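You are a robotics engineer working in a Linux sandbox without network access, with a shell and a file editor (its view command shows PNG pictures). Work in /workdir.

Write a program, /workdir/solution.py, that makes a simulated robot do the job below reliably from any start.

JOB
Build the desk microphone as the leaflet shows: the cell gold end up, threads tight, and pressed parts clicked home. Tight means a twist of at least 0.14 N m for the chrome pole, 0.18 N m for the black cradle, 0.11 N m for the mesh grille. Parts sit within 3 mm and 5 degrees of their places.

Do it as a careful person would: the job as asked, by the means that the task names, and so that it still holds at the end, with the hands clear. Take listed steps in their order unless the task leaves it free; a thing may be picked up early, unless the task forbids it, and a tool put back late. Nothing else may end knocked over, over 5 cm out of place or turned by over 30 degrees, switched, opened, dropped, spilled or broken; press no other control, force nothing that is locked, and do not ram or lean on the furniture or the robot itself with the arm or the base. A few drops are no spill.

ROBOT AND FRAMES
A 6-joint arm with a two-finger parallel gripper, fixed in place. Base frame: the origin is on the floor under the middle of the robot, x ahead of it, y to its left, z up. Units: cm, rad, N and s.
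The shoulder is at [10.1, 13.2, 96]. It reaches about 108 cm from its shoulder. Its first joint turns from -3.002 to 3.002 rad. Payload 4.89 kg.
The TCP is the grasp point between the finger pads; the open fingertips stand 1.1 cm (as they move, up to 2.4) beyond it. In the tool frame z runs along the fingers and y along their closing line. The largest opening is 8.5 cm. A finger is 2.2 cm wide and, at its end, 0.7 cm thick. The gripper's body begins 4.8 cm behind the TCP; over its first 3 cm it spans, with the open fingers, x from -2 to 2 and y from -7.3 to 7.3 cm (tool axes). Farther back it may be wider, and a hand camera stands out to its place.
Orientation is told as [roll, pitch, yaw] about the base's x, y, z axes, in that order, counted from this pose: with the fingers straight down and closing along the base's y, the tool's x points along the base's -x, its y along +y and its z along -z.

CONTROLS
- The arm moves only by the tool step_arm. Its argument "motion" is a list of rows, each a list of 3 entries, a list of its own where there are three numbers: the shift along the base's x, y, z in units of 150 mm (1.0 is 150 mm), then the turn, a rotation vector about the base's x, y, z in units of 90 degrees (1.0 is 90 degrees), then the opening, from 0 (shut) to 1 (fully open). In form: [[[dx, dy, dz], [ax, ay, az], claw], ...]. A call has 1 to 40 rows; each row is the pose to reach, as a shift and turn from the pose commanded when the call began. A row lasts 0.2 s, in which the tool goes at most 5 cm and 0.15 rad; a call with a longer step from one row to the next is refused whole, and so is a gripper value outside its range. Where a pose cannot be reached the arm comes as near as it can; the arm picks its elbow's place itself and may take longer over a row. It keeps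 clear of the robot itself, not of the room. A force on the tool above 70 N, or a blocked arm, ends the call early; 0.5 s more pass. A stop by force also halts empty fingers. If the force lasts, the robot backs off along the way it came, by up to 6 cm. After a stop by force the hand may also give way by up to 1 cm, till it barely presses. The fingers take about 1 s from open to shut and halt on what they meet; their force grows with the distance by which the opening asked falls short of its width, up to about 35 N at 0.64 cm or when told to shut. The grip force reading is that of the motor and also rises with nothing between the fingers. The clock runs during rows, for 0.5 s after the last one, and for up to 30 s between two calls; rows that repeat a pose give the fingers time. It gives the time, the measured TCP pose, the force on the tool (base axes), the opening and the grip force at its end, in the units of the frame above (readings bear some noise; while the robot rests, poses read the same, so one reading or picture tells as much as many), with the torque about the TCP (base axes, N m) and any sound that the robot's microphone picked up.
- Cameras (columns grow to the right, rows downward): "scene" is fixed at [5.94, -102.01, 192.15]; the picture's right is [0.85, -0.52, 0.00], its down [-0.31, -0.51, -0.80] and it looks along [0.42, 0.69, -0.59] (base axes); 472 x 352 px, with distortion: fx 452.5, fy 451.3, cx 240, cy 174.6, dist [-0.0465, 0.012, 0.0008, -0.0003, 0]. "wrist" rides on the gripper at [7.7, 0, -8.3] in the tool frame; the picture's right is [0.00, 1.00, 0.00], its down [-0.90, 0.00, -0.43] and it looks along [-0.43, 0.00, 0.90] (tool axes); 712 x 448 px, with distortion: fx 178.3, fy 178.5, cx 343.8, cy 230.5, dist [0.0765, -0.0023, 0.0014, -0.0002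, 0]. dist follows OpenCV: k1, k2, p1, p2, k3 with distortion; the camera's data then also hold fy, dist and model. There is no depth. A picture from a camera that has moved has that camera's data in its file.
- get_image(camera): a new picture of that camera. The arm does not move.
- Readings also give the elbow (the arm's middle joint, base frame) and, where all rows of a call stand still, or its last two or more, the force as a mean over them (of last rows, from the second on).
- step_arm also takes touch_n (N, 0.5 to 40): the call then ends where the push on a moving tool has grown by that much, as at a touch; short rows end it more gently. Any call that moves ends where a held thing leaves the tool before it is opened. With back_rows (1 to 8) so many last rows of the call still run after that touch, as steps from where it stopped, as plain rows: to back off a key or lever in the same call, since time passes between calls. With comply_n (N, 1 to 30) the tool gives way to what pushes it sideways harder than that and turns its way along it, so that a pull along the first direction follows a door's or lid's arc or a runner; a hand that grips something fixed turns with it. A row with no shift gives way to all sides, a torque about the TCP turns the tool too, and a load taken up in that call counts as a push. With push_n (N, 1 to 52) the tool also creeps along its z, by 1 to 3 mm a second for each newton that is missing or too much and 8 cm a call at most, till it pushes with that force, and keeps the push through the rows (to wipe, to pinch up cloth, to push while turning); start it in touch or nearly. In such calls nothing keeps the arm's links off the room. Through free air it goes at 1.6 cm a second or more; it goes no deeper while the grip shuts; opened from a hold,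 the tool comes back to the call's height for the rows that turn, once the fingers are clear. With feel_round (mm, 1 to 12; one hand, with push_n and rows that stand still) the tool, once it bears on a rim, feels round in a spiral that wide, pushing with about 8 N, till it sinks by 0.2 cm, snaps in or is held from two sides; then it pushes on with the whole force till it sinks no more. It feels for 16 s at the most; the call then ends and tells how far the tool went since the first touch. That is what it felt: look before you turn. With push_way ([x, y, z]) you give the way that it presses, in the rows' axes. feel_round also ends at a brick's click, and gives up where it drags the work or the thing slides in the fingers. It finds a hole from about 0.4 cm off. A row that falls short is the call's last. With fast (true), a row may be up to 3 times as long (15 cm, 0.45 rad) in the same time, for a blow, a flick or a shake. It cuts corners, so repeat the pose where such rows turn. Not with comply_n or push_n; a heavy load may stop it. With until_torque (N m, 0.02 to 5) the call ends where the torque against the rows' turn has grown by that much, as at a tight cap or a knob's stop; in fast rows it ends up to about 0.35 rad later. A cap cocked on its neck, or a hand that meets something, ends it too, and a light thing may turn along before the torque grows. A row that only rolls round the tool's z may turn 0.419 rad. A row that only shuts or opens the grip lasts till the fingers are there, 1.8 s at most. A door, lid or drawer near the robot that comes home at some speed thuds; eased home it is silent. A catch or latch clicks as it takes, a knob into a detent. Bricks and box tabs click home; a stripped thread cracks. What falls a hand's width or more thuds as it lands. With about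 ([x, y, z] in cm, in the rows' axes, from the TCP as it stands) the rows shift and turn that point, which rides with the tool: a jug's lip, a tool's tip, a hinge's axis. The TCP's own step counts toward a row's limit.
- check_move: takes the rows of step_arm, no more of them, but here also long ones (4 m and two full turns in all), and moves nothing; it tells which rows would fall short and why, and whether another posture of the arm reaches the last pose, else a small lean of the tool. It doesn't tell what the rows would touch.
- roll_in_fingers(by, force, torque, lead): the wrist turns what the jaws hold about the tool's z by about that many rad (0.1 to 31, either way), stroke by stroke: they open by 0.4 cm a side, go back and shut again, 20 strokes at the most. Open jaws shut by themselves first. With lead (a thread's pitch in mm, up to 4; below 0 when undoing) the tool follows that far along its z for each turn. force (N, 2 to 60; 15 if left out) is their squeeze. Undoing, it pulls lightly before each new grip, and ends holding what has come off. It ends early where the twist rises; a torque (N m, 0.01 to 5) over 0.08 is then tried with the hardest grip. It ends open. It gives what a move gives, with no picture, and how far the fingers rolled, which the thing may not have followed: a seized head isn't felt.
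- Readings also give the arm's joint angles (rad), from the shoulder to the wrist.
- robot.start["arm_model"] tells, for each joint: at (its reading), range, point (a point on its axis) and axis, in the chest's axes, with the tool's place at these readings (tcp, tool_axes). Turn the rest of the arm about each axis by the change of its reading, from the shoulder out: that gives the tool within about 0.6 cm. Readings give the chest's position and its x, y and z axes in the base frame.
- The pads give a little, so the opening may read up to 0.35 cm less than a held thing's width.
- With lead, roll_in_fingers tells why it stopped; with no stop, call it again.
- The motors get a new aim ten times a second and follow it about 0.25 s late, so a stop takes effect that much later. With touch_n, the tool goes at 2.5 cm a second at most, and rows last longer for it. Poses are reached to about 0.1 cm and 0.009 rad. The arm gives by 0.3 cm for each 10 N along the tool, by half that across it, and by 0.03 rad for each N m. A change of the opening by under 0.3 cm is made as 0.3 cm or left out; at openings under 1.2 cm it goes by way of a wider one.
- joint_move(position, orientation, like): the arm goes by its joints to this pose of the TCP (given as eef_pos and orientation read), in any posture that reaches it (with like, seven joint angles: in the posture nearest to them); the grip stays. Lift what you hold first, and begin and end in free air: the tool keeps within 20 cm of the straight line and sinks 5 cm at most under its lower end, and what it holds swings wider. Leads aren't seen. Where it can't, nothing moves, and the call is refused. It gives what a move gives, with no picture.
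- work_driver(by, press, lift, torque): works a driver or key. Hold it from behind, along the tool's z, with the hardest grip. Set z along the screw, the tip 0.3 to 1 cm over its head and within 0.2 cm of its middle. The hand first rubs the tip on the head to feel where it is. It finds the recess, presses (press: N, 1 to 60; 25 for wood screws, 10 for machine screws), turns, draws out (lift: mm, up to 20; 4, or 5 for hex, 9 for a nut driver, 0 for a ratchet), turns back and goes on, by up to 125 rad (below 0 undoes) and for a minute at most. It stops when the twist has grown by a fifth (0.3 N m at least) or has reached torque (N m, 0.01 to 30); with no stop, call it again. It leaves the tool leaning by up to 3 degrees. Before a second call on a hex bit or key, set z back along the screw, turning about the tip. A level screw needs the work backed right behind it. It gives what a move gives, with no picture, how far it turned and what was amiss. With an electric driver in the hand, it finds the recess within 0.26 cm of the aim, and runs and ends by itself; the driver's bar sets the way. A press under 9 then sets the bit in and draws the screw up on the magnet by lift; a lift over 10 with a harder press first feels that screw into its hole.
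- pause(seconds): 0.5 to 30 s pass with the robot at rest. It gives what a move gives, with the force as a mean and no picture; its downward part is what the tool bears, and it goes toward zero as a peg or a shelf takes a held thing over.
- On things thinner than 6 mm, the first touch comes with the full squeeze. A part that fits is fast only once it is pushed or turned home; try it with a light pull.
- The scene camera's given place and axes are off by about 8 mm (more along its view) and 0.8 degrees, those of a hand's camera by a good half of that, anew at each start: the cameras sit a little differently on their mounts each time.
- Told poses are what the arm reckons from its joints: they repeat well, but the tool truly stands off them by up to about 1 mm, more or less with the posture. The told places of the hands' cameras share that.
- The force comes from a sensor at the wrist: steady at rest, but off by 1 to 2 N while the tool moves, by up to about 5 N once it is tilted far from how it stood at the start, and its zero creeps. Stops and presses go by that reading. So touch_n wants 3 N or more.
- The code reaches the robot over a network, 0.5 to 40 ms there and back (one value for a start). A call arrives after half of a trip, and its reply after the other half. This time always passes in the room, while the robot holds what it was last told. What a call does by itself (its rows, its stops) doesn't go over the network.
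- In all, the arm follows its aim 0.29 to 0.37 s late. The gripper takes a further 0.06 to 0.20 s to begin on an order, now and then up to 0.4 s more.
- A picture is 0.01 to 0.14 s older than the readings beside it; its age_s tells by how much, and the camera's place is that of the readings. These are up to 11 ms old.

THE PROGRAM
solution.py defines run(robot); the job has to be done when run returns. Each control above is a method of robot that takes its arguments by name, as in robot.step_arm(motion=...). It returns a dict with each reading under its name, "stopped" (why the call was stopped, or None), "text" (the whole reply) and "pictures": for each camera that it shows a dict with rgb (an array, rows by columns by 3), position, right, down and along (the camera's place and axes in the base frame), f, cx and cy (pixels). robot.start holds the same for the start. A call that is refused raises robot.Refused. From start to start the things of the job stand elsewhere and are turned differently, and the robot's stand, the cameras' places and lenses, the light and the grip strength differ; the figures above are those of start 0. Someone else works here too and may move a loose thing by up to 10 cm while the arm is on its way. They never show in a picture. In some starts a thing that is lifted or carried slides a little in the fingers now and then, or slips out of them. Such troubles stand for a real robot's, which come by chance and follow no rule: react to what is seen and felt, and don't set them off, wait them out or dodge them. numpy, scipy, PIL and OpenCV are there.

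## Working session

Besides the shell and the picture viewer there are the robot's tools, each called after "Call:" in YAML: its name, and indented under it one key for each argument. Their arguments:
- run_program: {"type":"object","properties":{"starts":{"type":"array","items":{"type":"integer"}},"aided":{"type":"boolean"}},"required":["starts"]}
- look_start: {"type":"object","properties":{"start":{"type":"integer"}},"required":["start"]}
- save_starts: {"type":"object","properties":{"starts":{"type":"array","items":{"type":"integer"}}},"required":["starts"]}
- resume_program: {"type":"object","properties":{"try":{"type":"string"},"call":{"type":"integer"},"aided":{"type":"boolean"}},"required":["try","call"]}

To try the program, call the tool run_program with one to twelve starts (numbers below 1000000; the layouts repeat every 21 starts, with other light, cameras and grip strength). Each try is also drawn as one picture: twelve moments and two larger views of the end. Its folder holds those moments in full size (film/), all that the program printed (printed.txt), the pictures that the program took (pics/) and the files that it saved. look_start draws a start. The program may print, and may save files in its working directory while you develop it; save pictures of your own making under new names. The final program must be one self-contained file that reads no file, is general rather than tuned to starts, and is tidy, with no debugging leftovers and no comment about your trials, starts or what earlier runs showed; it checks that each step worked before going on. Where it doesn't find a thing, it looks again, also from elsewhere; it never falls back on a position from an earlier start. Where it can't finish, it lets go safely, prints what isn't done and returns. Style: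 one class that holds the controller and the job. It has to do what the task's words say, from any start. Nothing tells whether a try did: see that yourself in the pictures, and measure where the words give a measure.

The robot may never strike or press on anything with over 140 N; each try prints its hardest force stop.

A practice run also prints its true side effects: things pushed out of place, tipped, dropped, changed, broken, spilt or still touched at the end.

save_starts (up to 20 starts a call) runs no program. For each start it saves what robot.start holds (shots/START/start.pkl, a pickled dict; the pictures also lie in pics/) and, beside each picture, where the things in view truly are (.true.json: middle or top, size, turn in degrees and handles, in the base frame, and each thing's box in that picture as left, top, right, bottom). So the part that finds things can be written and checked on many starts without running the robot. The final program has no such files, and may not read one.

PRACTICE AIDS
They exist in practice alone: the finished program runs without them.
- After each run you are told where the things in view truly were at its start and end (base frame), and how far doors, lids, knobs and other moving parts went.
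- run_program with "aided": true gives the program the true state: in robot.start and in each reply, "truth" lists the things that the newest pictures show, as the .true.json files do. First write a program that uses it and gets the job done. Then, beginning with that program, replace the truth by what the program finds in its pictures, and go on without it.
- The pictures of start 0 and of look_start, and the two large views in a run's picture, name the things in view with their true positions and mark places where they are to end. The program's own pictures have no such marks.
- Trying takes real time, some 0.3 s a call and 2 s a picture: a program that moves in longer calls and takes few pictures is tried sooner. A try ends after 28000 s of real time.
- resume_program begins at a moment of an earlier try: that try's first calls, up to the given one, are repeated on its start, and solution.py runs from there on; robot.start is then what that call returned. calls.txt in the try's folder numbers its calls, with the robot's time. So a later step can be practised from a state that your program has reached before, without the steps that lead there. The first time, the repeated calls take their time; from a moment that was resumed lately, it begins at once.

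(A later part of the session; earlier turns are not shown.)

```bash
cd /workdir; sed -n 390,725p src/f_job.py
```

```text
    # ------------------------------------------------------------ taking and setting down

    def approach(self, name, hold):
        """Brings the open hand before a part."""
        self.travel(clear_of(name, hold, self.things[name] @ hold), PARTS[name].width + GAPE)

    def close_on(self, name, hold):
        part, tool = PARTS[name], self.things[name] @ hold
        before = drawn_back(clear_of(name, hold, tool), -.5)
        self.settle(before)
        blocked = self.feel_towards(tool, .6) and length((tool - self.tool)[:3, 3]) > .35
        if not blocked:
            self.grip(0)
        if blocked or not -.7 < self.reply['opening'] - part.width < .25:
            self.grip(part.width + GAPE)
            self.glide(before)
            self.doubt(name, 1.5)
            raise Setback(f'the fingers have not got hold of the {name}')
        self.things[name] = shifted(self.things[name], (self.tool - tool)[:3, 3] @ tool[:3, 1] * tool[:3, 1])
        self.held, self.hold, self.gripped = name, np.linalg.inv(self.things[name]) @ self.tool, self.reply['opening']

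    def let_go(self):
        name, self.held = self.held, None
        self.grip(PARTS[name].width + GAPE)
        self.glide(clear_of(name, self.hold, self.tool))

    def take(self, name, at, holds):
        """Picks a part up with the last of the grasps, which leaves it at the given pose; those before only centre it."""
        self.approach(name, np.linalg.inv(self.things[name]) @ at @ holds[0])
        self.confirm(name)
        self.things[name] = at
        for hold, following in zip(holds, holds[1:]):
            self.close_on(name, hold)
            self.let_go()
            self.approach(name, following)
        self.close_on(name, holds[-1])
        self.glide(shifted(self.tool, LIFT * Z))

    def set_down(self, goal, height=LIFT):
        """Carries the held part over a goal, lowers it till it bears and lets go."""
        name, tool = self.held, goal @ self.hold
        self.travel(first_in_reach(shifted(tool, np.outer(np.arange(height, 1, -.5), Z))))
        self.feel_towards(shifted(tool, -Z), 2)
        if name == 'shield' and self.tool[2, 3] > tool[2, 3] + .5:
            self.feel_round()
        self.things[name], self.offered = goal, False
        self.let_go()

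    def whim(self, count):
        """Random numbers that vary the plans, more so after each setback."""
        return .25 * self.setbacks * self.rng.random(count)

    def free_spots(self, name):
        """Spots for setting a part down, the roomiest and nearest first, with what each costs."""
        at, depth, width, _ = self.top
        spots = spots_on(at, depth - 5, width - 6, 2)
        spots = spots[length((spots - SHOULDER)[:, :2]) < 88]
        gaps = distance(self.obstacles(name), spots[:, None] + np.outer([.5, 4, 9], Z)).min(1) - SHAPES[name].radius
        costs = .5 * np.maximum(6 - gaps, 0) + .03 * length(spots - self.things[name][:3, 3]) + 6 * self.peril(spots + 6 * Z)
        best = [k for k in np.argsort(costs) if gaps[k] > 1.5]
        return spots[best], costs[best]

    def plan_standing(self, name, solids):
        """The transfer that stands a part where it can be taken as its place on the base demands, or None."""
        at = self.things[name]
        if name == 'shield':
            goals = np.array([stand for stand in self.stands if self.plan_shield(stand)]).reshape(-1, 1, 4, 4)
            return plan_transfer(name, at, SHIELD_PITCHES, goals, np.zeros(len(goals)), solids, self.whim)
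        spots, costs = self.free_spots(name)
        gaps = np.array([plan_centring(name, pose(spot), self.obstacles(name))[1] for spot in spots[:200]])
        costs = costs[:200] + 3 * np.maximum(1 - gaps, 0)
        keep = [k for k in np.argsort(costs) if gaps[k] > 1.5 * MARGIN][:20]
        return plan_transfer(name, at, (0, 12, 24, 35, 45, 55, 65, 80), pose(spots[keep])[:, None] @ spins(16), costs[keep], solids, self.whim)

    def plan_laying(self, name, solids):
        """The transfer that lays a part down so that it can be stood up next, or None."""
        body, (spots, costs) = SHAPES[name], self.free_spots(name)
        goals, costs = (pose(spots[:120])[:, None] @ rests(name, 12)[1]).reshape(-1, 4, 4), np.repeat(costs[:120], 12)
        raising = grasp(name, 50 * DEGREE, np.mean(PARTS[name].stretch), -.5)
        keep = np.flatnonzero((room_to_handle(name, goals, raising, solids) > 1.3) & (gap(body, goals, solids) > 1.2)
                              & (self.peril(carry(goals, np.outer([0, body.height], Z))).max(1) < .3))[:80]
        return plan_transfer(name, self.things[name], (45, 60, 75, 83, 90, 97, 105, 120, 135, 150),
                             goals[keep, None] @ spins(2 if name == 'shield' else 48), costs[keep], solids, self.whim)

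    def plan_moving(self, name, solids):
        """The transfer that takes a part, tilted as it is, to where there is more room, or None."""
        body, at, (spots, costs) = SHAPES[name], self.things[name], self.free_spots(name)
        foot = np.r_[middle(body, at)[:2], carry(at, body.creases[:, :3])[:, 2].min()]
        goals = pose(spots[:60])[:, None] @ spins(12) @ shifted(at, -foot)
        keep = np.flatnonzero((gap(body, goals, solids).min(1) > 3) & (length(spots[:60] - foot) > 6))[:12]
        return plan_transfer(name, at, tuple(range(0, 181, 15)), goals[keep], costs[keep], solids, self.whim)

    def shift(self, name):
        """Stands a part up, or gets it a step nearer to that. After setbacks the fingers may brush what is next to it."""
        solids = shrunk(self.obstacles(name), np.clip(.15 * (self.setbacks - 1), 0, .45))
        plan = self.plan_standing(name, solids) or name != 'ring' and self.plan_laying(name, solids) or self.plan_moving(name, solids)
        if not plan:
            raise Setback(f'the {name} cannot be got at')
        at, hold, goal = plan
        self.take(name, at, [hold])
        self.set_down(goal)

    def fetch(self, name):
        """Takes a round part from above, centred, and gives its place on the base. It is first stood up where that is needed."""
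        for _ in range(4):
            self.inspect(name)
            holds, space = plan_centring(name, self.things[name], self.obstacles(name))
            if space > MARGIN:
                self.take(name, self.things[name], holds)
                places = self.sweep(name, self.hold)
                nearest = np.argmin(length(rotation_between(self.things[name], self.things['base'] @ places)))
                return places[0 if PARTS[name].fixing == 'screw' else nearest]
            self.shift(name)
        raise Setback(f'the {name} cannot be stood up')

    def plan_shield(self, at):
        sockets = self.things['base'] @ seat('shield') @ spins(2)
        return plan_transfer('shield', at, SHIELD_PITCHES, sockets[None], np.zeros(1), self.obstacles('shield'), self.whim)

    def fetch_shield(self):
        """Takes the shield by its sleeve and gives its place on the base. If no grasp suits the socket, it is first stood in the block anew."""
        self.find_socket()
        for _ in range(4):
            if upright(self.things['shield']):
                self.things['shield'] = self.measure_shield(.3)
                self.stands = self.stands or list(self.things['shield'] @ spins(8))
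            else:
                self.inspect('shield')
            plan = self.plan_shield(self.things['shield'])
            if plan:
                at, hold, goal = plan
                self.take('shield', at, [hold])
                return np.linalg.inv(self.things['base']) @ goal
            self.shift('shield')
        raise Setback('the shield cannot be stood up')

    # ------------------------------------------------------------ fitting

    def rise(self):
        """How far the held part is above its seat, or if it has slid, how far it would be."""
        return (self.tool @ np.linalg.inv(self.hold))[2, 3] - TABLE - PARTS[self.held].seat

    def over_seat(self):
        """Whether the held part has been brought over its place."""
        off = self.tool @ np.linalg.inv(self.hold) - self.things['base'] @ seat(self.held)
        return bool(self.offered and length(off[:2, 3]) < 2)

    def overlap(self, name):
        """How far a part goes over or into what bears it."""
        return (SHAPES['socket'] if name == 'shield' else stack(self.built)).height - PARTS[name].seat

    def sweep(self, name, hold):
        """A part's places on the base over the longest clear turn of the hand that holds it, in the screwing sense."""
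        roll = joints_for(self.things['base'] @ seat(name) @ hold)[5]
        places = seat(name) @ pose(0 * Z, about(Z, roll - np.arange(-2.8, 2.81, .07)))
        clear = room(self.things['base'] @ places @ hold, PARTS[name].width + GAPE, self.obstacles(name, 'base', *self.built)) > .8
        places = max(np.split(places[clear], np.flatnonzero(np.diff(np.flatnonzero(clear)) > 1) + 1), key=len)
        if len(places) < (12 if PARTS[name].fixing == 'screw' else 1):
            raise Setback('there is no room round the base')
        return places

    def feel_round(self):
        self.move([self.tool], push_n=8, feel_round=4, push_way=DOWN)
        self.ease()

    def screw(self, name, angle):
        """Turns the part between the fingers on by up to an angle, and tells whether its thread has come to a stop."""
        return any(self.move(poses, 2, push_n=6, until_torque=PARTS[name].tight) for poses in self.rolled(angle, .07))

    def snug(self, name, zero):
        """Nudges the part on from its stop, and tells whether the twist on it shows it to be tight."""
        twists = []
        while len(twists) < 6 and max(twists, default=0) < PARTS[name].tight + .12:
            self.move([self.tool @ pose(0 * Z, about(Z, .04))])
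            twists.append(self.reply['wrist_torque'][2] - zero)
        return max(twists) > PARTS[name].tight + .03

    def engage(self, name, stroke):
        """Tells whether the held part, which bears on something, is in. Where its height leaves a doubt, it is tried."""
        part = PARTS[name]
        if part.fixing == 'screw':
            self.screw(name, stroke)
            self.ease()
        if self.rise() < part.loose + .17 and name != 'shield':
            return True
        if part.fixing == 'screw':
            fast = self.feel_towards(shifted(self.tool, .8 * Z), force=4.5)
            self.ease()
            return fast
        if part.fixing == 'press':
            self.press(27)
            return self.clicked
        return self.rise() < self.overlap(name) - .5

    def offer(self, name):
        """Fetches a part and leaves it in its place on the base, where it still has to be fixed."""
        place, over = self.fetch_shield() if name == 'shield' else self.fetch(name), self.overlap(name)
        seated, slack = self.things['base'] @ place @ self.hold, PARTS[name].stretch[1] - PARTS[name].tip
        stroke = .035 * len(self.sweep(name, self.hold)) if PARTS[name].fixing == 'screw' else 0
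        self.offered, self.clicked = True, False
        self.travel(first_in_reach(shifted(seated, np.outer(over + np.arange(slack + .7, .6, -.2), Z))))
        self.confirm('base')
        if not self.feel_towards(shifted(seated, (over + .6) * Z), .3):
            self.settle(shifted(seated, (over + .6) * Z))
            if not self.feel_towards(shifted(seated, -.7 * Z), over + 1.3):
                raise Setback(f'the {name} does not come to bear')
        if not self.engage(name, stroke):
            self.feel_round()
            if not self.engage(name, stroke):
                raise Setback(f'the {name} does not go in')
        self.things[name] = self.things['base'] @ place
        self.let_go()

    def tighten(self, name):
        """Screws a part home stroke by stroke."""
        part, hold = PARTS[name], grasp(name, 0, PARTS[name].tip + PARTS[name].loose / 2, 0)
        places = self.things['base'] @ self.sweep(name, hold)
        stroke, self.things[name] = .07 * (len(places) - 3), places[0]
        self.approach(name, hold)
        self.close_on(name, hold)
        self.held, first, zero = None, joints_for(self.tool)[5], self.reply['wrist_torque'][2]
        for _ in range(int(6 * 2 * np.pi / stroke) + 1):
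            tight = self.screw(name, stroke) and self.snug(name, zero)
            self.grip(part.width + GAPE)
            if tight:
                return self.glide(clear_of(name, hold, self.tool))
            for poses in self.rolled(first - joints_for(self.tool)[5], .35):
                self.move(poses, 2)
            self.settle(places[0] @ hold)
            zero = self.reply['wrist_torque'][2]
            self.grip(0)
        raise Setback(f'the {name} does not get tight')

    def gauge(self, name, force=0):
        """Feels with the fingertips how far a part's top is above where it belongs, after a push if a force is given."""
        part, base = PARTS[name], self.things['base']
        height = part.seat + SHAPES[name].height + fingertip(part.probe)
        tools = pose(base[:3, 3] + height * Z, hand_axes(0)) @ spins(24)
        tool = tools[np.argmax(np.minimum(room(tools, OPEN, self.obstacles(name, 'base', *self.built)), 2)
                               - .1 * abs(joints_for(tools)[:, 5] - joints_for(self.tool)[5]))]
        above = first_in_reach(shifted(tool, np.outer(np.arange(min(self.overlap(name), 2.5) + .8, .5, -.2), Z)))
        self.travel(above)
        self.grip(part.probe)
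        touched = self.feel_towards(shifted(tool, -.6 * Z), 2)
        if touched and force and self.tool[2, 3] - tool[2, 3] < part.loose + .25:
            self.press(force)
        rise = self.tool[2, 3] - tool[2, 3] if touched else -np.inf
        self.glide(above)
        return rise

    def fix(self, name):
        """Tightens or presses a part that has been offered, and makes sure that it is home."""
        part = PARTS[name]
        self.things[name] = self.things['base'] @ seat(name)
        self.examine(name)
        rise = self.gauge(name, 36 * (part.fixing == 'press' and not self.clicked))
        if rise < -.45:
            self.offered = False
            self.forget(name)
            raise Setback(f'the {name} is not on the base')
        if rise > part.loose + .25:
            self.things[name] = shifted(self.things['base'] @ seat(name), rise * Z)
            self.shift(name)
            raise Setback(f'the {name} was not in its place')
        if part.fixing == 'screw':
            self.tighten(name)
            self.examine(name)
            rise = self.gauge(name)
        if abs(rise) > .25 + .2 * (part.fixing == 'lay') or part.fixing == 'press' and not self.clicked:
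            raise Setback(f'the {name} is not home')

    def back_off(self):
        """Puts back what is held, or lets go of it where it is fast, and draws the open hand clear."""
        name = self.held
        if name:
            at, on_base = self.tool @ np.linalg.inv(self.hold), self.over_seat()
            lift = self.overlap(name) + SLIDE + 1 - self.rise() if on_base else LIFT
            if self.feel_towards(first_in_reach(shifted(self.tool, np.outer(np.linspace(max(lift, .5), .5, 12), Z))), .3, 5) and on_base:
                self.things[name] = at
                self.let_go()
            else:
                self.set_down(self.things[name], LIFT + SLIDE)
        elif self.opening < self.reply['opening'] - .3:
            self.grip(min(self.reply['opening'] + GAPE, OPEN))
        tools = drawn_back(self.tool, np.arange(0, 10, .5))
        clear = np.argmax(distance(self.obstacles(), carry(tools, jaw_space(self.opening))).min(-1) > 0)
        if clear:
            self.feel_towards(tools[clear], .3, 8)

    def assemble(self, name):
        if self.setbacks or not self.built:
            self.back_off()
            self.survey(name)
            if name == 'shield' or not self.offered:
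                self.examine(name)
            if 'base' in self.leads:
                self.find_socket()
        if name == 'shield':
            if not self.clicked:
                self.offer(name)
            self.measure_shield(.1)
        else:
            if not self.offered:
                self.offer(name)
            self.fix(name)
        self.built.append(name)
        self.put('base', self.things['base'])

    def retire(self):
        """Puts down what is held and takes the hand away from the work."""
        for _ in range(3):
            try:
                self.back_off()
                bearing = heading(self.tool[:3, 3] - SHOULDER)
                return self.travel(pose(SHOULDER + about(Z, bearing) @ [55, 0, 22], hand_axes(bearing)))
            except TROUBLES as setback:
                print(f'while retiring: {setback}')

    def build(self):
        for name in PARTS:
            self.offered, self.clicked, self.setbacks = False, False, 0
            while name not in self.built and self.setbacks < ATTEMPTS:
                try:
                    self.assemble(name)
                except TROUBLES as setback:
                    self.setbacks += 1
                    print(f'{name}: {setback}')
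            if name not in self.built:
                break
        self.retire()
        missing = [name for name in PARTS if name not in self.built]
        print(f'Not done: {", ".join(missing)}.' if missing else 'The microphone is built.')


def run(robot):
    MicrophoneBuilder(robot).build()
```

```bash
cd /workdir; cat src/e_plan.py src/b_arm.py src/b_shapes.py
```

```text
# ---------------------------------------------------------------- the parts and how to hold them

OPEN, GAPE, LIFT, SLIDE, MARGIN = 8.5, 1.7, 3.0, 3.5, 0.3


def spec(width, stretch, tip, seat, loose, fixing, tight=0.0, probe=0.0):
    """What the hand has to know of a part.

    width, stretch: the width by which it is held, and the stretch of its axis that has this width
    tip: the height of the fingertips on it when it is held from above
    seat, loose: the height of its foot over the top when it is fixed, and how far above that it rests before
    tight: the least twist for its thread
    probe: the opening at which the fingertips touch its top
    """
    return SimpleNamespace(width=width, stretch=stretch, tip=tip, seat=seat, loose=loose, fixing=fixing, tight=tight, probe=probe)


PARTS = {
    'pole': spec(2.2, (0, 6), 2.6, 2.2, .6, 'screw', tight=.14),
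    'ring': spec(3.2, (0, .9), .2, 8.2, 0, 'lay', probe=1.8),
    'cradle': spec(4.8, (1.4, 4.2), 1.3, 9.1, .6, 'screw', tight=.18, probe=3.6),
    'barrel': spec(3.8, (.3, 6.9), 3.2, 10.9, .15, 'press'),
    'cell': spec(1.4, (0, 5), 3.7, 15.5, .3, 'lay'),
    'capsule': spec(2.8, (0, 3), .5, 18.7, .15, 'press'),
    'grille': spec(4.3, (0, 4.2), .6, 17.85, .4, 'screw', tight=.11),
    'shield': spec(1.6, (1.4, 4.4), 2.0, 1.7, .25, 'press'),
}
ROUND = [name for name in PARTS if name != 'shield']


def seat(name):
    """A part's place in the frame of the base."""
    return pose(PARTS[name].seat * Z + SOCKET * (name == 'shield'))


def stack(names):
    """The model of the base with the named parts on its axis."""
    bodies = [(SHAPES['base'], 0)] + [(SHAPES[name], PARTS[name].seat) for name in names]
    pieces = [[np.c_[rows[:, :3] + height * Z, rows[:, 3:]] for rows in (body.faces, body.creases)] for body, height in bodies]
    solids = [one for body, height in bodies for one in placed(body.solids, pose(height * Z))]
    return shape(pieces, solids, SHAPES['base'].radius, max(body.height + height for body, height in bodies))


def upright(at):
    return at[..., 2, 2] > .995


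def grasp(name, pitch, height, depth):
    """The tool's pose in a part's frame with the fingertips so deep past that height of its axis."""
    axes = hand_axes(0, pitch)
    return pose(height * Z + (depth - fingertip(PARTS[name].width)) * axes[:, 2], axes)


@lru_cache(2)
def grasps(name, pitches):
    """The ways to hold a part at those pitches to either side, all round it, and how firm each is."""
    part, found = PARTS[name], []
    axis, body = np.outer(np.arange(*part.stretch, .05), Z), hand_balls(part.width)
    body = body[body[:, 3] > .8]
    radii = body[:, 3] - .15 + .08 * np.maximum(length(body[:, :3]) - 6, 0)
    for pitch, height, depth in product(np.union1d(pitches, np.negative(pitches)), np.linspace(part.stretch[0], part.stretch[1] + 1.5, 11),
                                        (-1.8, -1.3, -.8, -.5, -.2, .1, .4, .8, 1.3, 2)):
        tool = grasp(name, pitch * DEGREE, height, depth)
        across, _, along = (carry(np.linalg.inv(tool), axis) - fingertip(part.width) * Z).T
        pinched = axis[(abs(across) < PAD_HALF_WIDTH - .3) & (along < 0) & (along > -PAD_LENGTH), 2]
        if .05 * len(pinched) > min(.9, .5 * np.ptp(part.stretch)) and np.all(
                distance(SHAPES[name].solids, carry(drawn_back(tool, [0, 1.5, 3]), body[:, :3])) > radii):
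            found.append((tool, .5 * min(.05 * len(pinched), 2.8) - .15 * abs(pinched.mean() - np.mean(part.stretch)) + .2 * min(depth, 1)))
    tools, firmness = map(np.array, zip(*found))
    return (spins(48)[:, None] @ tools).reshape(-1, 4, 4), np.tile(firmness, 48)


# ---------------------------------------------------------------- planning

def room(tools, opening, solids, load=np.zeros((0, 3))):
    """The least clearance of arm, hand and load (points in the tool frame) at each tool pose; negative where it won't do.

    The hand's balls grow with their distance from the fingers. The gap to the top, which is well known, counts threefold,
    and the joints' leeway counts as a gap too.
    """
    joints, hand = joints_for(tools), hand_balls(opening)
    points = np.r_[hand[:, :3], load]
    radii = np.r_[hand[:, 3] + .05 * np.maximum(length(hand[:, :3]) - 5, 0), np.zeros(len(load))]
    result = np.minimum(20 * leeway(joints), 3 * np.min(tools[..., 2, :3] @ points.T + tools[..., 2, 3:] - radii - TABLE, -1))
    usable = result > -1
    arm = arm_at(joints[usable])[1]
    arm_gaps = np.minimum(distance(solids, arm), arm[..., 2] - TABLE) - ARM_RADII
    for point in load[length(load) > 9][::4]:
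        arm_gaps[:, :-5] = np.minimum(arm_gaps, length(arm - carry(tools[usable], point[None])) - ARM_RADII)[:, :-5]
    gaps = distance(solids, carry(tools[usable], points)) - radii
    result[usable] = np.minimum(result[usable], np.minimum(gaps.min(-1), arm_gaps.min(-1)))
    return result


def drawn_back(tools, by):
    return tools @ pose(np.multiply.outer(-np.asarray(by, float), Z))


def lead(name, holds):
    """How far the open hand has to draw back from a grasp to be clear of the part."""
    points = carry(np.linalg.inv(holds), SHAPES[name].faces[::37, :3])
    return np.max(np.where(abs(points[..., 0]) < 2, fingertip(PARTS[name].width) - points[..., 2], 0), -1) + 1.5


def clear_of(name, hold, tool):
    """The pose to which the open hand draws back from a grasp, as far as the reach allows."""
    return first_in_reach(drawn_back(tool, lead(name, hold) - np.arange(0, 1.2, .2)))


def room_to_handle(name, at, holds, solids):
    """The clearance for the open hand to come and go along its fingers, and for the shut hand to go up and down."""
    tools, width = at @ holds, PARTS[name].width
    result = np.where((tools[:, 2, 2] < -.25) & (abs(tools[:, 2, 1]) < .3), 9.0, -9.0)
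    leads = np.zeros(len(tools))
    leads[result > 0] = lead(name, holds[result > 0] if holds.ndim == 3 else holds)
    for back, up, gape in ((0, 0, 0), (0, 0, GAPE), (0, LIFT, 0), (.35, 0, GAPE), (.7, 0, GAPE), (1, 0, GAPE)):
        usable = result > 0
        if not usable.any():
            break
        there = shifted(drawn_back(tools[usable], back * leads[usable]), up * Z)
        arm = carry(np.broadcast_to(np.linalg.inv(at), tools.shape)[usable], arm_at(joints_for(there))[1] - up * Z)
        result[usable] = np.min([result[usable], room(there, width + gape, solids), np.min(distance(SHAPES[name].solids, arm) - ARM_RADII, -1)], 0)
    return result


def plan_centring(name, at, solids):
    """Two grasps from above, a quarter turn apart, that centre a standing part in the fingers, and the room that they leave."""
    holds = pose(0 * Z, about(Z, -heading(at[:3, 0]))) @ spins(24) @ grasp(name, 0, PARTS[name].tip, 0)
    gaps, rolls = np.minimum(room_to_handle(name, at, holds, solids), 1.5), joints_for(at @ holds)[:, 5]
    pairs = [[k, (k + 6) % 24] for k in range(24) if abs(rolls[k] - rolls[(k + 6) % 24]) < 2]
    best = max(pairs, key=lambda pair: gaps[pair].sum() + 3 * gaps[pair].min() - .1 * abs(rolls[pair[1]]))
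    return holds[best], gaps[best].min() * upright(at)


def nudged(name, at):
    """A part's pose and, if it lies, those into which the fingers roll or turn it as they come down and shut, with their costs."""
    centre, aside = at[:3, 3] + np.mean(PARTS[name].stretch) * at[:3, 2], unit(np.cross(at[:3, 2], Z))
    for roll, swing in product((0, -.5, .5, -1, 1), (0, -.25, .25, -.5, .5)) if abs(at[2, 2]) < .7 else [(0, 0)]:
        axes = about(Z, swing)
        yield pose(centre + roll * (GAPE / 2 + PARTS[name].width / 6) * aside - axes @ centre, axes) @ at, abs(roll) + 3 * abs(swing)


def plan_transfer(name, at, pitches, goals, costs, solids, whim):
    """How to take a part to one of the goals: its pose once it is held, the grasp and the goal; or None.

    Each row of goals has its cost. The whim gives random numbers that vary the choice.
    """
    def ease(tools, gaps):
        worth = np.interp(gaps, (0, MARGIN, 1.2), (-6, .6, 2.4)) + tools[:, 2, 2] ** 2 - 3 * abs(tools[:, 2, 1])
        return np.where(gaps > 0, worth, -np.inf)

    holds, firmness = grasps(name, pitches)
    goals, costs = goals.reshape(-1, 4, 4), np.repeat(costs + whim(len(costs)), goals.shape[1])
    options, best, best_worth, tried = [], None, -np.inf, {}
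    for start, cost in sorted(nudged(name, at), key=lambda nudge: nudge[1]):
        gaps = room_to_handle(name, start, holds, solids)
        worths = firmness + ease(start @ holds, gaps) + whim(len(holds)) - cost
        options += [(worths[k], start, holds[k]) for k in np.flatnonzero(gaps > 0)]
        if gaps.max() > 2 * MARGIN:
            break
    for worth, start, hold in sorted(options, key=lambda option: -option[0]):
        if not len(goals) or worth + 3.4 - costs.min() <= best_worth:
            break
        lean = (*np.round(hold[:3, 2], 1), hold[2, 0] > 0)
        tried[lean] = tried.get(lean, 0) + 1
        if tried[lean] <= max(3, 40 // len(goals)):
            total = worth + ease(goals @ hold, room_to_handle(name, goals, hold, solids)) - costs
            total -= .3 * abs(joints_for(goals @ hold) - joints_for(start @ hold)).max(-1)
            if total.max() > best_worth:
                best, best_worth = (start, hold, goals[total.argmax()]), total.max()
    return best


def rotation_between(start, end):
    return Rotation.from_matrix(np.reshape(end[..., :3, :3] @ np.swapaxes(start[..., :3, :3], -1, -2), (-1, 3, 3))).as_rotvec()


def straight(start, end, step, angle_step=.12):
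    """Poses at even steps along a line, the end included."""
    shift, swing = end[:3, 3] - start[:3, 3], rotation_between(start, end)[0]
    count = int(max(length(shift) / step, length(swing) / angle_step)) + 1
    share = np.arange(1, count + 1)[:, None] / count
    return pose(start[:3, 3] + share * shift, turn(share * swing) @ start[:3, :3])


def through(stations, taut):
    """Tool poses, a row's step apart, as the joints go evenly from station to station. If taut, the TCP goes straight."""
    poses = []
    for start, end in zip(stations, stations[1:]):
        fine = arm_at(np.linspace(start, end, 9))[0]
        steps = max(length(np.diff(fine[:, :3, 3], axis=0)).max() / 2.5, length(rotation_between(fine[:-1], fine[1:])).max() / .125)
        leg = arm_at(np.linspace(start, end, int(8 * steps) + 2))[0]
        if taut:
            leg[:, :3, 3] = np.linspace(leg[0, :3, 3], leg[-1, :3, 3], len(leg))
        poses.extend(leg[1:])
    return np.array(poses)


def way_out(tool, clearance, rng):
    """Joint angles along a way up from between things, each step to where there is most room."""
    stations = []
    for _ in range(24):
        steps = rng.normal(size=(80, 6))
        tries = pose(tool[:3, 3] + .6 * steps[:, :3] + Z, turn(steps[:, 3:] * [.04, .04, .07]) @ tool[:3, :3])
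        tool = tries[np.argmax(np.minimum(clearance(tries), 4) + .15 * steps[:, 2] - .03 * length(steps) ** 2)]
        stations.append(joints_for(tool))
    return stations


def route(start, goal, clearance, cruise, rng, risk=None):
    """A clear way between tool poses, or None: that of least risk, or else one as little above the cruising height as can be."""
    ends = np.array([start, goal])
    inward, heights = unit((SHOULDER - ends[:, :3, 3]) * [1, 1, 0]), ends[:, 2, 3]

    def plain_ways():
        if heights.min() > cruise or length((goal - start)[:3, 3]) < 5:
            yield []
        for back, up in sorted(product((0, -5, 6, 14, 24), (0, 3, 7, 12, 18, 25, 32)), key=lambda way: 2 * abs(way[0]) + way[1]):
            for levels in (max(*heights, cruise), np.maximum(heights, cruise)):
                yield joints_for(shifted(ends, np.outer(levels - heights + up, Z) + back * inward))
        yield []

    def winding_ways():
        outs = [way_out(end, clearance, rng) for end in ends]
        for first, second in sorted(product((2, 5, 10, 16, 24), repeat=2), key=sum):
            yield outs[0][:first] + outs[1][:second][::-1]
        for back, up in product((8, 20), (0, 12)):
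            between = shifted(arm_at(np.array([outs[0][-1], outs[1][-1]]))[0], up * Z + back * inward)
            yield outs[0] + list(joints_for(between)) + outs[1][::-1]

    at_ends, best, least = clearance(ends), None, np.inf
    for ways in (plain_ways, winding_ways, winding_ways, winding_ways) * bool(at_ends[1] > -.4):
        options = (through([joints_for(start), *way, joints_for(goal)], taut)
                   for way in ways() if all(leeway(joints) > 0 for joints in way) for taut in (False, True))
        for poses in sorted(options, key=risk) if risk else options:
            cost = risk(poses) if risk else 1
            if cost >= least:
                return best
            gaps, ramp = clearance(poses), np.min(at_ends + .2 * length(poses[:, None, :3, 3] - ends[:, :3, 3]), 1) - .25
            cost *= 1 + np.max(np.minimum(ramp, 2) - gaps, initial=0) ** 2
            if cost < least and np.all(gaps > np.minimum(ramp, .4)):
                best, least = poses, cost
        if best is not None and ways is winding_ways:
            break
    return best


# ---------------------------------------------------------------- the arm

SHOULDER = np.array([6.0, 0.0, 96.0])
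UPPER_ARM, FOREARM, OFFSET, WRIST, HAND = 42.5, 39.2, 13.4, 10.0, 24.2
# Within these joint angles the hand keeps clear of the forearm.
JOINTS_LOW = np.array([-2.9, -1.55, 0.12, 0.45, 0.25, -2.92])
JOINTS_HIGH = np.array([2.9, 1.85, 2.75, 4.1, 2.5, 2.92])
ARM_RADII = np.r_[5.9, 5.2, [4.6] * 5, 6.6, 6.5, [4.6] * 3, 5.6, [4.6] * 3, 5.6, [4.6] * 4]
PAD_HALF_WIDTH, PAD_LENGTH = 1.1, 3.75


def arm_plane(first_joint):
    out = np.stack([np.cos(first_joint), np.sin(first_joint), 0 * first_joint], -1)
    return out, np.cross(Z, out)


def joints_for(tools):
    """The six joint angles that give tool poses, in the arm's usual posture."""
    fingers = tools[..., :3, 2]
    wrist = tools[..., :3, 3] - HAND * fingers - SHOULDER
    first = heading(wrist) - np.arcsin(np.minimum(OFFSET / np.maximum(length(wrist[..., :2]), 1e-6), 1))
    out, left = arm_plane(first)
    link = unit(np.cross(fingers, left))
    end = wrist - WRIST * link
    ahead, above = np.sum(end * out, -1), end[..., 2]
    elbow = np.arccos(np.clip((ahead ** 2 + above ** 2 - UPPER_ARM ** 2 - FOREARM ** 2) / (2 * UPPER_ARM * FOREARM), -1, 1))
    lift = np.arctan2(ahead, above) - np.arctan2(FOREARM * np.sin(elbow), UPPER_ARM + FOREARM * np.cos(elbow))
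    bend = lift + elbow - np.arctan2(np.sum(link * out, -1), link[..., 2]) + np.pi / 2
    swing = np.arccos(np.clip(np.sum(fingers * left, -1), -1, 1))
    roll = np.arctan2(np.sum(tools[..., :3, 1] * link, -1), -np.sum(tools[..., :3, 0] * link, -1))
    return np.stack([first, lift, elbow, bend, swing, roll], -1)


def leeway(joints):
    """How far the joints are from the nearest end of their ranges."""
    return np.minimum(joints - JOINTS_LOW, JOINTS_HIGH - joints).min(-1)


def first_in_reach(tools):
    """The first of the tool poses that the arm reaches with ease, or else the last."""
    return next((tool for tool in tools if leeway(joints_for(tool)) > .04), tools[-1])


def arm_at(joints):
    """The tool poses at joint angles, and the middles of balls that cover the forearm and wrist."""
    out, left = arm_plane(joints[..., 0])
    lift, elbow, bend, swing, roll = (joints[..., k, None] for k in range(1, 6))
    upper, fore, link = (np.sin(a) * out + np.cos(a) * Z for a in (lift, lift + elbow, lift + elbow - bend + np.pi / 2))
    fingers = np.cos(swing) * left + np.sin(swing) * np.cross(left, link)
    across = np.cross(fingers, link)
    end = SHOULDER + UPPER_ARM * upper + FOREARM * fore
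    wrist = end + OFFSET * left + WRIST * link
    axes = np.stack([-np.sin(roll) * across - np.cos(roll) * link, np.sin(roll) * link - np.cos(roll) * across, fingers], -1)
    balls = ([end + .7 * left - k * fore for k in (3, 6, 9, 12, 16, 20, 24)] + [end + k * left for k in (-2, 1.2, 4, 7, 10)]
             + [wrist - k * link for k in (12, 9, 6, 3)] + [wrist + k * fingers for k in (-2, 1, 4, 7, 10)])
    return pose(wrist + HAND * fingers, axes), np.stack(balls, -2)


def fingertip(opening):
    """How far the fingertips stand beyond the TCP."""
    return np.sqrt(5.75 ** 2 - (opening / 2 - .55) ** 2) - 3.3


def hand_balls(opening):
    """Balls (x, y, z, radius) in the tool frame that cover the gripper and what is mounted on it."""
    tip, pad = fingertip(opening), opening / 2
    finger = [(x, pad + .35, tip - z, .38) for x in (-.75, 0, .75) for z in (.35, 1.1, 1.9, 2.7, 3.4)]
    knuckle, crank = np.array([0, pad + 2.57, tip - 5.1]), np.array([0, 5.7 + opening / 14, -6.35 - .28 * opening])
    finger += [(x, pad + y, tip - z, r) for x in (-.55, .55) for y, z, r in ((.8, 3.4, .75), (1.6, 4.3, .9))]
    finger += [(*(knuckle + k * (crank - knuckle) + x * X), .85) for k in (0, .33, .66, 1) for x in (-.45, .45)]
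    finger += [(x, 1.32 + k * (pad - .55), -7.75 + k * (tip + 3.3), .8) for k in (.25, .5, .75, 1) for x in (-1.25, 1.25)]
    finger += [(0, 4.3, -9, 1.6), (0, 1.6, -8, 2.3), (-4.2, 1.5, -10.3, 2.4)]
    return np.array(finger + [(x, -y, z, r) for x, y, z, r in finger]
                    + [(0, 0, -10, 3.9), (0, 0, -12, 3.9), (5.5, 0, -10.7, 1.4), (8.4, 0, -9.5, 3.0)])


def jaw_space(opening):
    """Points in the tool frame that fill the space which the fingers sweep as they shut."""
    points = np.mgrid[-1.1:1.2:2.2, -1:1.1:.25, 0:7].reshape(3, -1).T
    side = points[:, 1] * (opening / 2 + .7)
    return np.c_[points[:, 0], side, fingertip(2 * np.maximum(abs(side) - .7, 0)) - points[:, 2]]


# ---------------------------------------------------------------- the things

# Mean and spread of each finish's brightness, warmth and greenness, in logs relative to the wooden top.
LOOKS = {
    'wood': (-0.02, -0.02, 0.00, 0.14, 0.05, 0.015),
    'black': (-0.83, -0.38, -0.03, 0.21, 0.11, 0.020),
    'chrome': (0.19, -0.36, -0.03, 0.15, 0.06, 0.014),
    'mesh': (-0.08, -0.39, -0.02, 0.14, 0.08, 0.014),
    'satin': (0.07, -0.26, 0.00, 0.12, 0.05, 0.015),
    'white': (0.32, -0.45, -0.02, 0.27, 0.09, 0.016),
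    'red': (-0.47, 0.57, -0.25, 0.14, 0.13, 0.059),
    'green': (-0.66, -0.10, 0.32, 0.28, 0.18, 0.132),
    'gold': (-0.22, 0.56, 0.23, 0.15, 0.18, 0.067),
    'blue': (-0.22, -0.76, -0.11, 0.14, 0.20, 0.026),
    'dark': (-1.81, -0.16, -0.01, 0.41, 0.12, 0.037),
    'grey': (-0.56, -0.40, -0.04, 0.20, 0.11, 0.016),
    'oak': (-0.27, 0.17, 0.03, 0.18, 0.08, 0.020),
    'paper': (0.45, -0.45, -0.02, 0.24, 0.04, 0.013),
    'leaf': (-0.98, -0.20, 0.40, 0.43, 0.12, 0.207),
    'maroon': (-0.37, 0.29, -0.32, 0.16, 0.15, 0.075),
    'mirror': (-0.17, -0.14, 0.00, 0.19, 0.11, 0.020),
    'thread': (-0.10, -0.33, -0.02, 0.20, 0.10, 0.015),
    'any': (-0.30, -0.30, 0.00, 0.70, 0.60, 0.300),
}
FINISHES = list(LOOKS)
METALS = [FINISHES.index(name) for name in ('chrome', 'satin')]


def turned(profile, solids):
    return shape([lathe(profile)], solids, max(band[0] for band in profile), profile[-1][1])


def bare_top(x, y, half_depth, half_width):
    faces, creases = lathe([(1, 0, 'wood'), (0, 0, 'wood')], 4, (half_depth, half_width), pose((x, y, 0)), 1.5)
    return faces, creases[:0]


SOCKET = np.array([5.45, 0.0, 0.0])
DISC = pose((0, 0, 18.7), about(Y, np.pi / 2))
SHEET = pose((-9.65, 0, 0), about(Y, 0.468))
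SHAPES = {
    'base': shape([lathe([(0, 0, 'black'), (7, 0, 'black'), (7, .6, 'black'), (2.2, 1.5, 'black'), (1.4, 2.2, 'black'),
                          (.5, 2.2, 'thread'), (.5, 3.4, 'chrome'), (0, 3.4, 'chrome')], 48)],
                  [column(7, 0, .65), column(5.5, 0, .9), column(4, 0, 1.2), column(2.2, 0, 2.2), column(.5, 0, 3.4),
                   solid(SOCKET + 1.5 * Z, .88, 1.5, .88)], radius=7, height=3.4),
    'socket': shape([lathe([(.88, .9, 'black'), (.88, 3, 'black'), (.4, 3, 'dark'), (0, 3, 'dark')], 4, at=pose(SOCKET), step=.15)],
                    [], radius=7, height=3),
    'pole': turned([(0, 0, 'dark'), (.5, 0, 'chrome'), (1.1, 0, 'chrome'), (1.1, 6, 'chrome'), (.5, 6, 'thread'), (.5, 7.9, 'chrome'),
                    (0, 7.9, 'chrome')], [column(1.1, 0, 6), column(.5, 6, 7.9)]),
    'ring': turned([(0, 0, 'any'), (.55, 0, 'red'), (1.6, 0, 'red'), (1.6, .9, 'red'), (.55, .9, 'any'), (0, .9, 'any')],
                   [column(1.6, 0, .9)]),
    'cradle': turned([(0, 0, 'black'), (1.2, 0, 'black'), (1.2, 1.4, 'black'), (2.4, 1.4, 'black'), (2.4, 2.05, 'grey'),
                      (2.4, 2.25, 'black'), (2.4, 3.3, 'grey'), (2.4, 3.5, 'black'), (2.4, 4.05, 'black'),
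                      (2.28, 4.2, 'black'), (2.03, 4.2, 'dark'), (0, 4.2, 'dark')],
                     [column(1.2, 0, 1.4), column(2.4, 1.4, 4.2)]),
    'barrel': turned([(0, 0, 'satin'), (1.65, 0, 'satin'), (1.9, .25, 'satin'), (1.9, 5.7, 'blue'), (1.9, 6.3, 'satin'),
                      (1.9, 6.9, 'satin'), (1.6, 6.9, 'satin'), (1.6, 7.7, 'satin'), (1.05, 7.7, 'satin'),
                      (1.05, 8.6, 'satin'), (.75, 8.6, 'dark'), (0, 8.6, 'dark')],
                     [column(1.9, 0, 6.9), column(1.6, 6.9, 7.7), column(1.05, 7.7, 8.6)]),
    'cell': turned([(0, 0, 'any'), (.7, 0, 'green'), (.7, 3.4, 'gold'), (.7, 4.85, 'gold'), (0, 5, 'gold')],
                   [column(.7, 0, 5)]),
    'capsule': turned([(0, 0, 'grey'), (1.08, 0, 'white'), (1.4, 0, 'white'), (1.4, 1.9, 'gold'), (1.4, 2.8, 'gold'),
                       (1.25, 2.95, 'gold'), (0, 3, 'gold')], [column(1.4, 0, 3)]),
    'grille': turned([(0, 0, 'dark'), (1.65, 0, 'satin'), (2.1, 0, 'satin'), (2.1, 1, 'mesh'), (2.15, 2, 'mesh'), (2.15, 4.2, 'mesh'),
                      (1.9, 4.75, 'mesh'), (1.2, 5.15, 'mesh'), (0, 5.3, 'mesh')], [column(2.15, 0, 4.6), column(1.5, 4.6, 5.3)]),
    'shield': shape([lathe([(0, 0, 'chrome'), (.35, 0, 'chrome'), (.35, 1.4, 'chrome')], 4, step=.2),
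                     lathe([(.35, 1.4, 'black'), (.8, 1.4, 'black'), (.8, 4.4, 'black'), (.28, 4.9, 'black'), (.28, 14.7, 'black')]),
                     lathe([(0, -.38, 'black'), (4, -.38, 'black'), (4, .38, 'black'), (0, .38, 'black')], 48, at=DISC)],
                    [column(.5, 0, 1.4), column(.8, 1.4, 4.5), column(.3, 4.5, 14.7), solid(DISC, 4, .4)],
                    radius=.8, height=22.7),
    'block': shape([lathe([(1, 0, 'oak'), (1, 2.2, 'oak'), (0, 2.2, 'oak')], 4, (7.5, 2.2))],
                   [solid(1.1 * Z, 7.5, 1.1, 2.2)], radius=7.8, height=2.2),
    'leaflet': shape([lathe([(1, 0, 'paper'), (1, 7, 'any'), (1, 29.7, 'any'), (0, 29.7, 'any')], 4, (.05, 21), SHEET, 1.5),
                      bare_top(-12.65, 0, 3, 21), bare_top(-6, 25, 7, 4), bare_top(-6, -25, 7, 4)],
                     [solid(SHEET @ pose((.5, 0, 14.85)), .5, 14.85, 21)], radius=21, height=26.5,
                     fringe=[solid(SHEET @ pose((10, 0, 9.85)), 10, 20, 21)]),
    'books': shape([lathe([(1, 2.2, 'maroon'), (0, 2.2, 'maroon')], 4, (10, 13), step=1.5)], [solid(1.1 * Z, 10, 1.1, 13)],
                   radius=13, height=2.2, fringe=[solid(1.2 * Z, 12.8, 1.2, 15.8)]),
    'pen pot': shape([lathe([(0, 0, 'any'), (4, 0, 'black'), (4, .3, 'black'), (0, .3, 'black')], step=.7)], [column(4, 0, .3)],
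                     radius=4, height=.3, fringe=[column(4.2, 0, 10), column(4.8, 10, 17.7)]),
    'fern': shape([lathe([(4.3, 0, 'white'), (5.6, 4, 'white'), (5.8, 8, 'leaf'), (0, 16, 'leaf')], step=1)],
                  [column(4.3, 0, 8)], radius=6, height=16, fringe=[column(6.5, 0, 9), column(13, 8, 24)]),
}
```

```bash
cd /workdir; ls; ls runs 2>/dev/null | tail -3; find . -maxdepth 3 -type d -name "*start159*"; cat dev/wrap.py; cat dev/inject.py; cat dev/show.py
```

```text
data
dev
mk.sh
pics
runs
shots
solution.py
src
start0
tab.py
039_start164
039_start165
039_start166
./runs/039_start159


# ================= DEV WRAPPER =================
import pickle as _pk, sys as _sys, time as _tm, traceback as _tb
class _Log:
    f=None; n={}
    def append(s,e):
        s.f=s.f or open('log.pkl','wb'); _pk.dump(e,s.f); s.f.flush(); s.n[e[0]]=s.n.get(e[0],0)+1
_LOG=_Log(); _B=[None]
def _where():
    f=_sys._getframe(2); out=[]
    while f:
        if f.f_locals.get('self') is _B[0] and f.f_code is not assemble.__code__ and f.f_code.co_name not in('move','follow','<genexpr>','<listcomp>','<lambda>','build'):
            n=f.f_locals.get('name'); out.append(f.f_code.co_name+('(%s)'%n if f.f_code.co_name=='assemble' else ''))
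        f=f.f_back
    return out[::-1]
def _state():
    b=_B[0]; return dict(things=dict(b.things),held=b.held,hold=b.hold,built=list(b.built),mount=b.mount,cpu=_tm.process_time(),wall=_tm.time()) if b and hasattr(b,'held') else {}
class _Rec:
    def __init__(s,r): s.r=r; s.start=r.start; s.Refused=r.Refused; _LOG.append(('start',{},r.start,[],{}))
    def __getattr__(s,n):
        f=getattr(s.r,n)
        def g(**kw):
            w=_where(); st=_state(); o=f(**kw); _LOG.append((n,kw,o,w,st)); return o
        return g
_fit=fit
def fit(views,body,at,*a,**k):
    r=_fit(views,body,at,*a,**k); c=_sys._getframe(1).f_code.co_name
    if c not in('search','<genexpr>','calibrated'):
        _LOG.append(('fit',dict(name=next((n for n,b in SHAPES.items() if b is body),'stack'),guess=at,views=len(views)),vars(r),_where(),_state()))
    return r
_SB=Setback.__init__
def _sb(self,*a): _SB(self,*a); _LOG.append(('setback',{},dict(text=str(a)),_where(),_state()))
Setback.__init__=_sb
_init=MicrophoneBuilder.__init__
def _i(self,r): _B[0]=self; _init(self,r)
MicrophoneBuilder.__init__=_i
_run=run
def run(robot):
    t=_tm.time()
    try: (globals().get('EXPERIMENT') or _run)(_Rec(robot))
    except Exception: print(''.join(_tb.format_exc().splitlines(True)[-7:]))
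    finally:
        import resource; print('pics',_LOG.n.get('get_image'),'cpu %.0f MB %d'%(_tm.process_time(),resource.getrusage(0).ru_maxrss//1024))
_asm=MicrophoneBuilder.assemble
def assemble(self,name):
    try: _asm(self,name)
    except (ValueError,LookupError): print(''.join(_tb.format_exc().splitlines(True)[-5:])); raise
MicrophoneBuilder.assemble=assemble


# ===== practice only: lets go of carried parts now and then to exercise the recovery =====
_P={'pole':.3,'ring':.3,'cradle':.3,'barrel':.3,'cell':.3,'capsule':.3,'grille':.3,'shield':1}
class _Inj:
    def __init__(s,r):
        s.r=r; s.start=r.start; s.Refused=r.Refused
        s.rng=np.random.default_rng(int(r.start['pictures']['wrist']['rgb'].sum())); s.left={n:(s.rng.integers(2,26 if n=='shield' else 34) if s.rng.random()<p else 1e9) for n,p in _P.items()}
    def __getattr__(s,n): return getattr(s.r,n)
    def step_arm(s,motion,**kw):
        b=_B[0]; n=b.held
        if n and not kw and len(motion)>1:
            s.left[n]-=len(motion)-3
            if s.left[n]<0:
                k=max(1,len(motion)-3+s.left[n]); s.left[n]=1e9
                s.r.step_arm(motion=motion[:k]); w=(PARTS[n].width+.8)/OPEN
                s.r.step_arm(motion=[[[0,0,0],[0,0,0],w]]); s.r.step_arm(motion=[[[0,0,0],[0,0,0],w]]*2)
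                o=s.r.step_arm(motion=[[[0,0,0],[0,0,0],0]]); o['stopped']='the held thing left the tool'; o['text']+=' left the tool (injected)'
                return o
        return s.r.step_arm(motion=motion,**kw)
def EXPERIMENT(robot): _run(_Inj(robot))
"""show.py RUN [regex on the stack] : condensed log"""
from dv import *
import re,os
def load(run):
    d=glob.glob(f'/workdir/runs/{run}*')[0] if '_' not in run else f'/workdir/runs/{run}'
    f=open(d+'/log.pkl','rb'); log=pickle.load(f)
    if isinstance(log,list): return log
    log=[log]
    try:
        while True: log.append(pickle.load(f))
    except Exception: return log
def truth_of(o): return {NAMES[t['name']]:t for t in o.get('truth',[]) if t['name'] in NAMES}
KNOWN=('time_s','eef_pos','orientation','contact_force','wrist_torque','opening','grip_force','joint','elbow','chest','mean force','taken')
def extra(o):
    t=' | '.join(l for l in o['text'].split('\n') if not l.startswith(KNOWN))
    return t.replace("the force on the tool changed by as much as was asked; the commanded pose now lies on the row's line, as far along as the tool got",'touch').replace('stopped in row','row').replace('; the commanded pose is now the measured one','')
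if __name__=='__main__':
    log=load(sys.argv[1]); pat=sys.argv[2] if len(sys.argv)>2 else '.'; T={}; k=0
    for i,(n,kw,o,w,st) in enumerate(log):
        lab='/'.join(w).replace('assemble','')
        if n in('get_image','step_arm'): k+=1
        if n=='get_image': T=truth_of(o)
        if not re.search(pat,lab+' '+n): continue
        if n=='step_arm':
            opt=' '.join(f'{a}={b}' for a,b in kw.items() if a not in('motion','push_way'))
            print(k,lab[-42:],len(kw['motion']),opt,'t%.0f'%o['time_s'],np.array(o['eef_pos']),'q6 %.2f'%o['joint angles'][-1],'F',o['contact_force'],'Tz',o['wrist_torque'][2],'w',o['opening'],extra(o))
        elif n=='fit':
            nm=kw['name']; b=SHAPES['base' if nm=='stack' else nm]; t=T.get('base' if nm=='stack' else nm)
            e=10*(middle(b,o['at'])-t['centre']) if t else None
            print(k,lab[-42:],'FIT',nm,'moved',np.round(10*(middle(b,o['at'])-middle(b,kw['guess'])),1),'%.1fdeg'%(length(rotation_between(kw['guess'],o['at'])[0])/DEGREE),'err',None if e is None else np.round(e,1),'tilt',t and t['tilt'],'col %.2f lin %.2f area %.0f'%(o['colour'],o['lines'],o['area']))
        elif n=='setback': print(k,lab,'SETBACK',o['text'])
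def views_of(log,pat,mount=None):
    """(index, view, truth, state) of the pictures whose label matches"""
    out=[]; last=None; k=0; leaf=[l[4]['things']['leaflet'] for l in log if l[4] and 'leaflet' in l[4].get('things',{})][-1]; inv=np.linalg.inv(leaf)
    for n,kw,o,w,st in log:
        if n in('get_image','step_arm'): k+=1
        if n in('step_arm','start'): last=o
        if n=='get_image' and re.search(pat,'/'.join(w)):
            v=rawview(o['pictures']['wrist'],np.zeros(6)); v.at=v.told@(st['mount'] if mount is None else mount); v.tool=tool_of(last); v.opening=last['opening']; mask_hand(v,.15)
            develop(v,lambda p:(lambda q:(q[:,0]>-29)&(q[:,0]<-10)&(np.abs(q[:,1])<45))(carry(inv,p))); v.k=k; v.truth=truth_of(o); v.st=st; v.label='/'.join(w); out.append(v)
    return out
```

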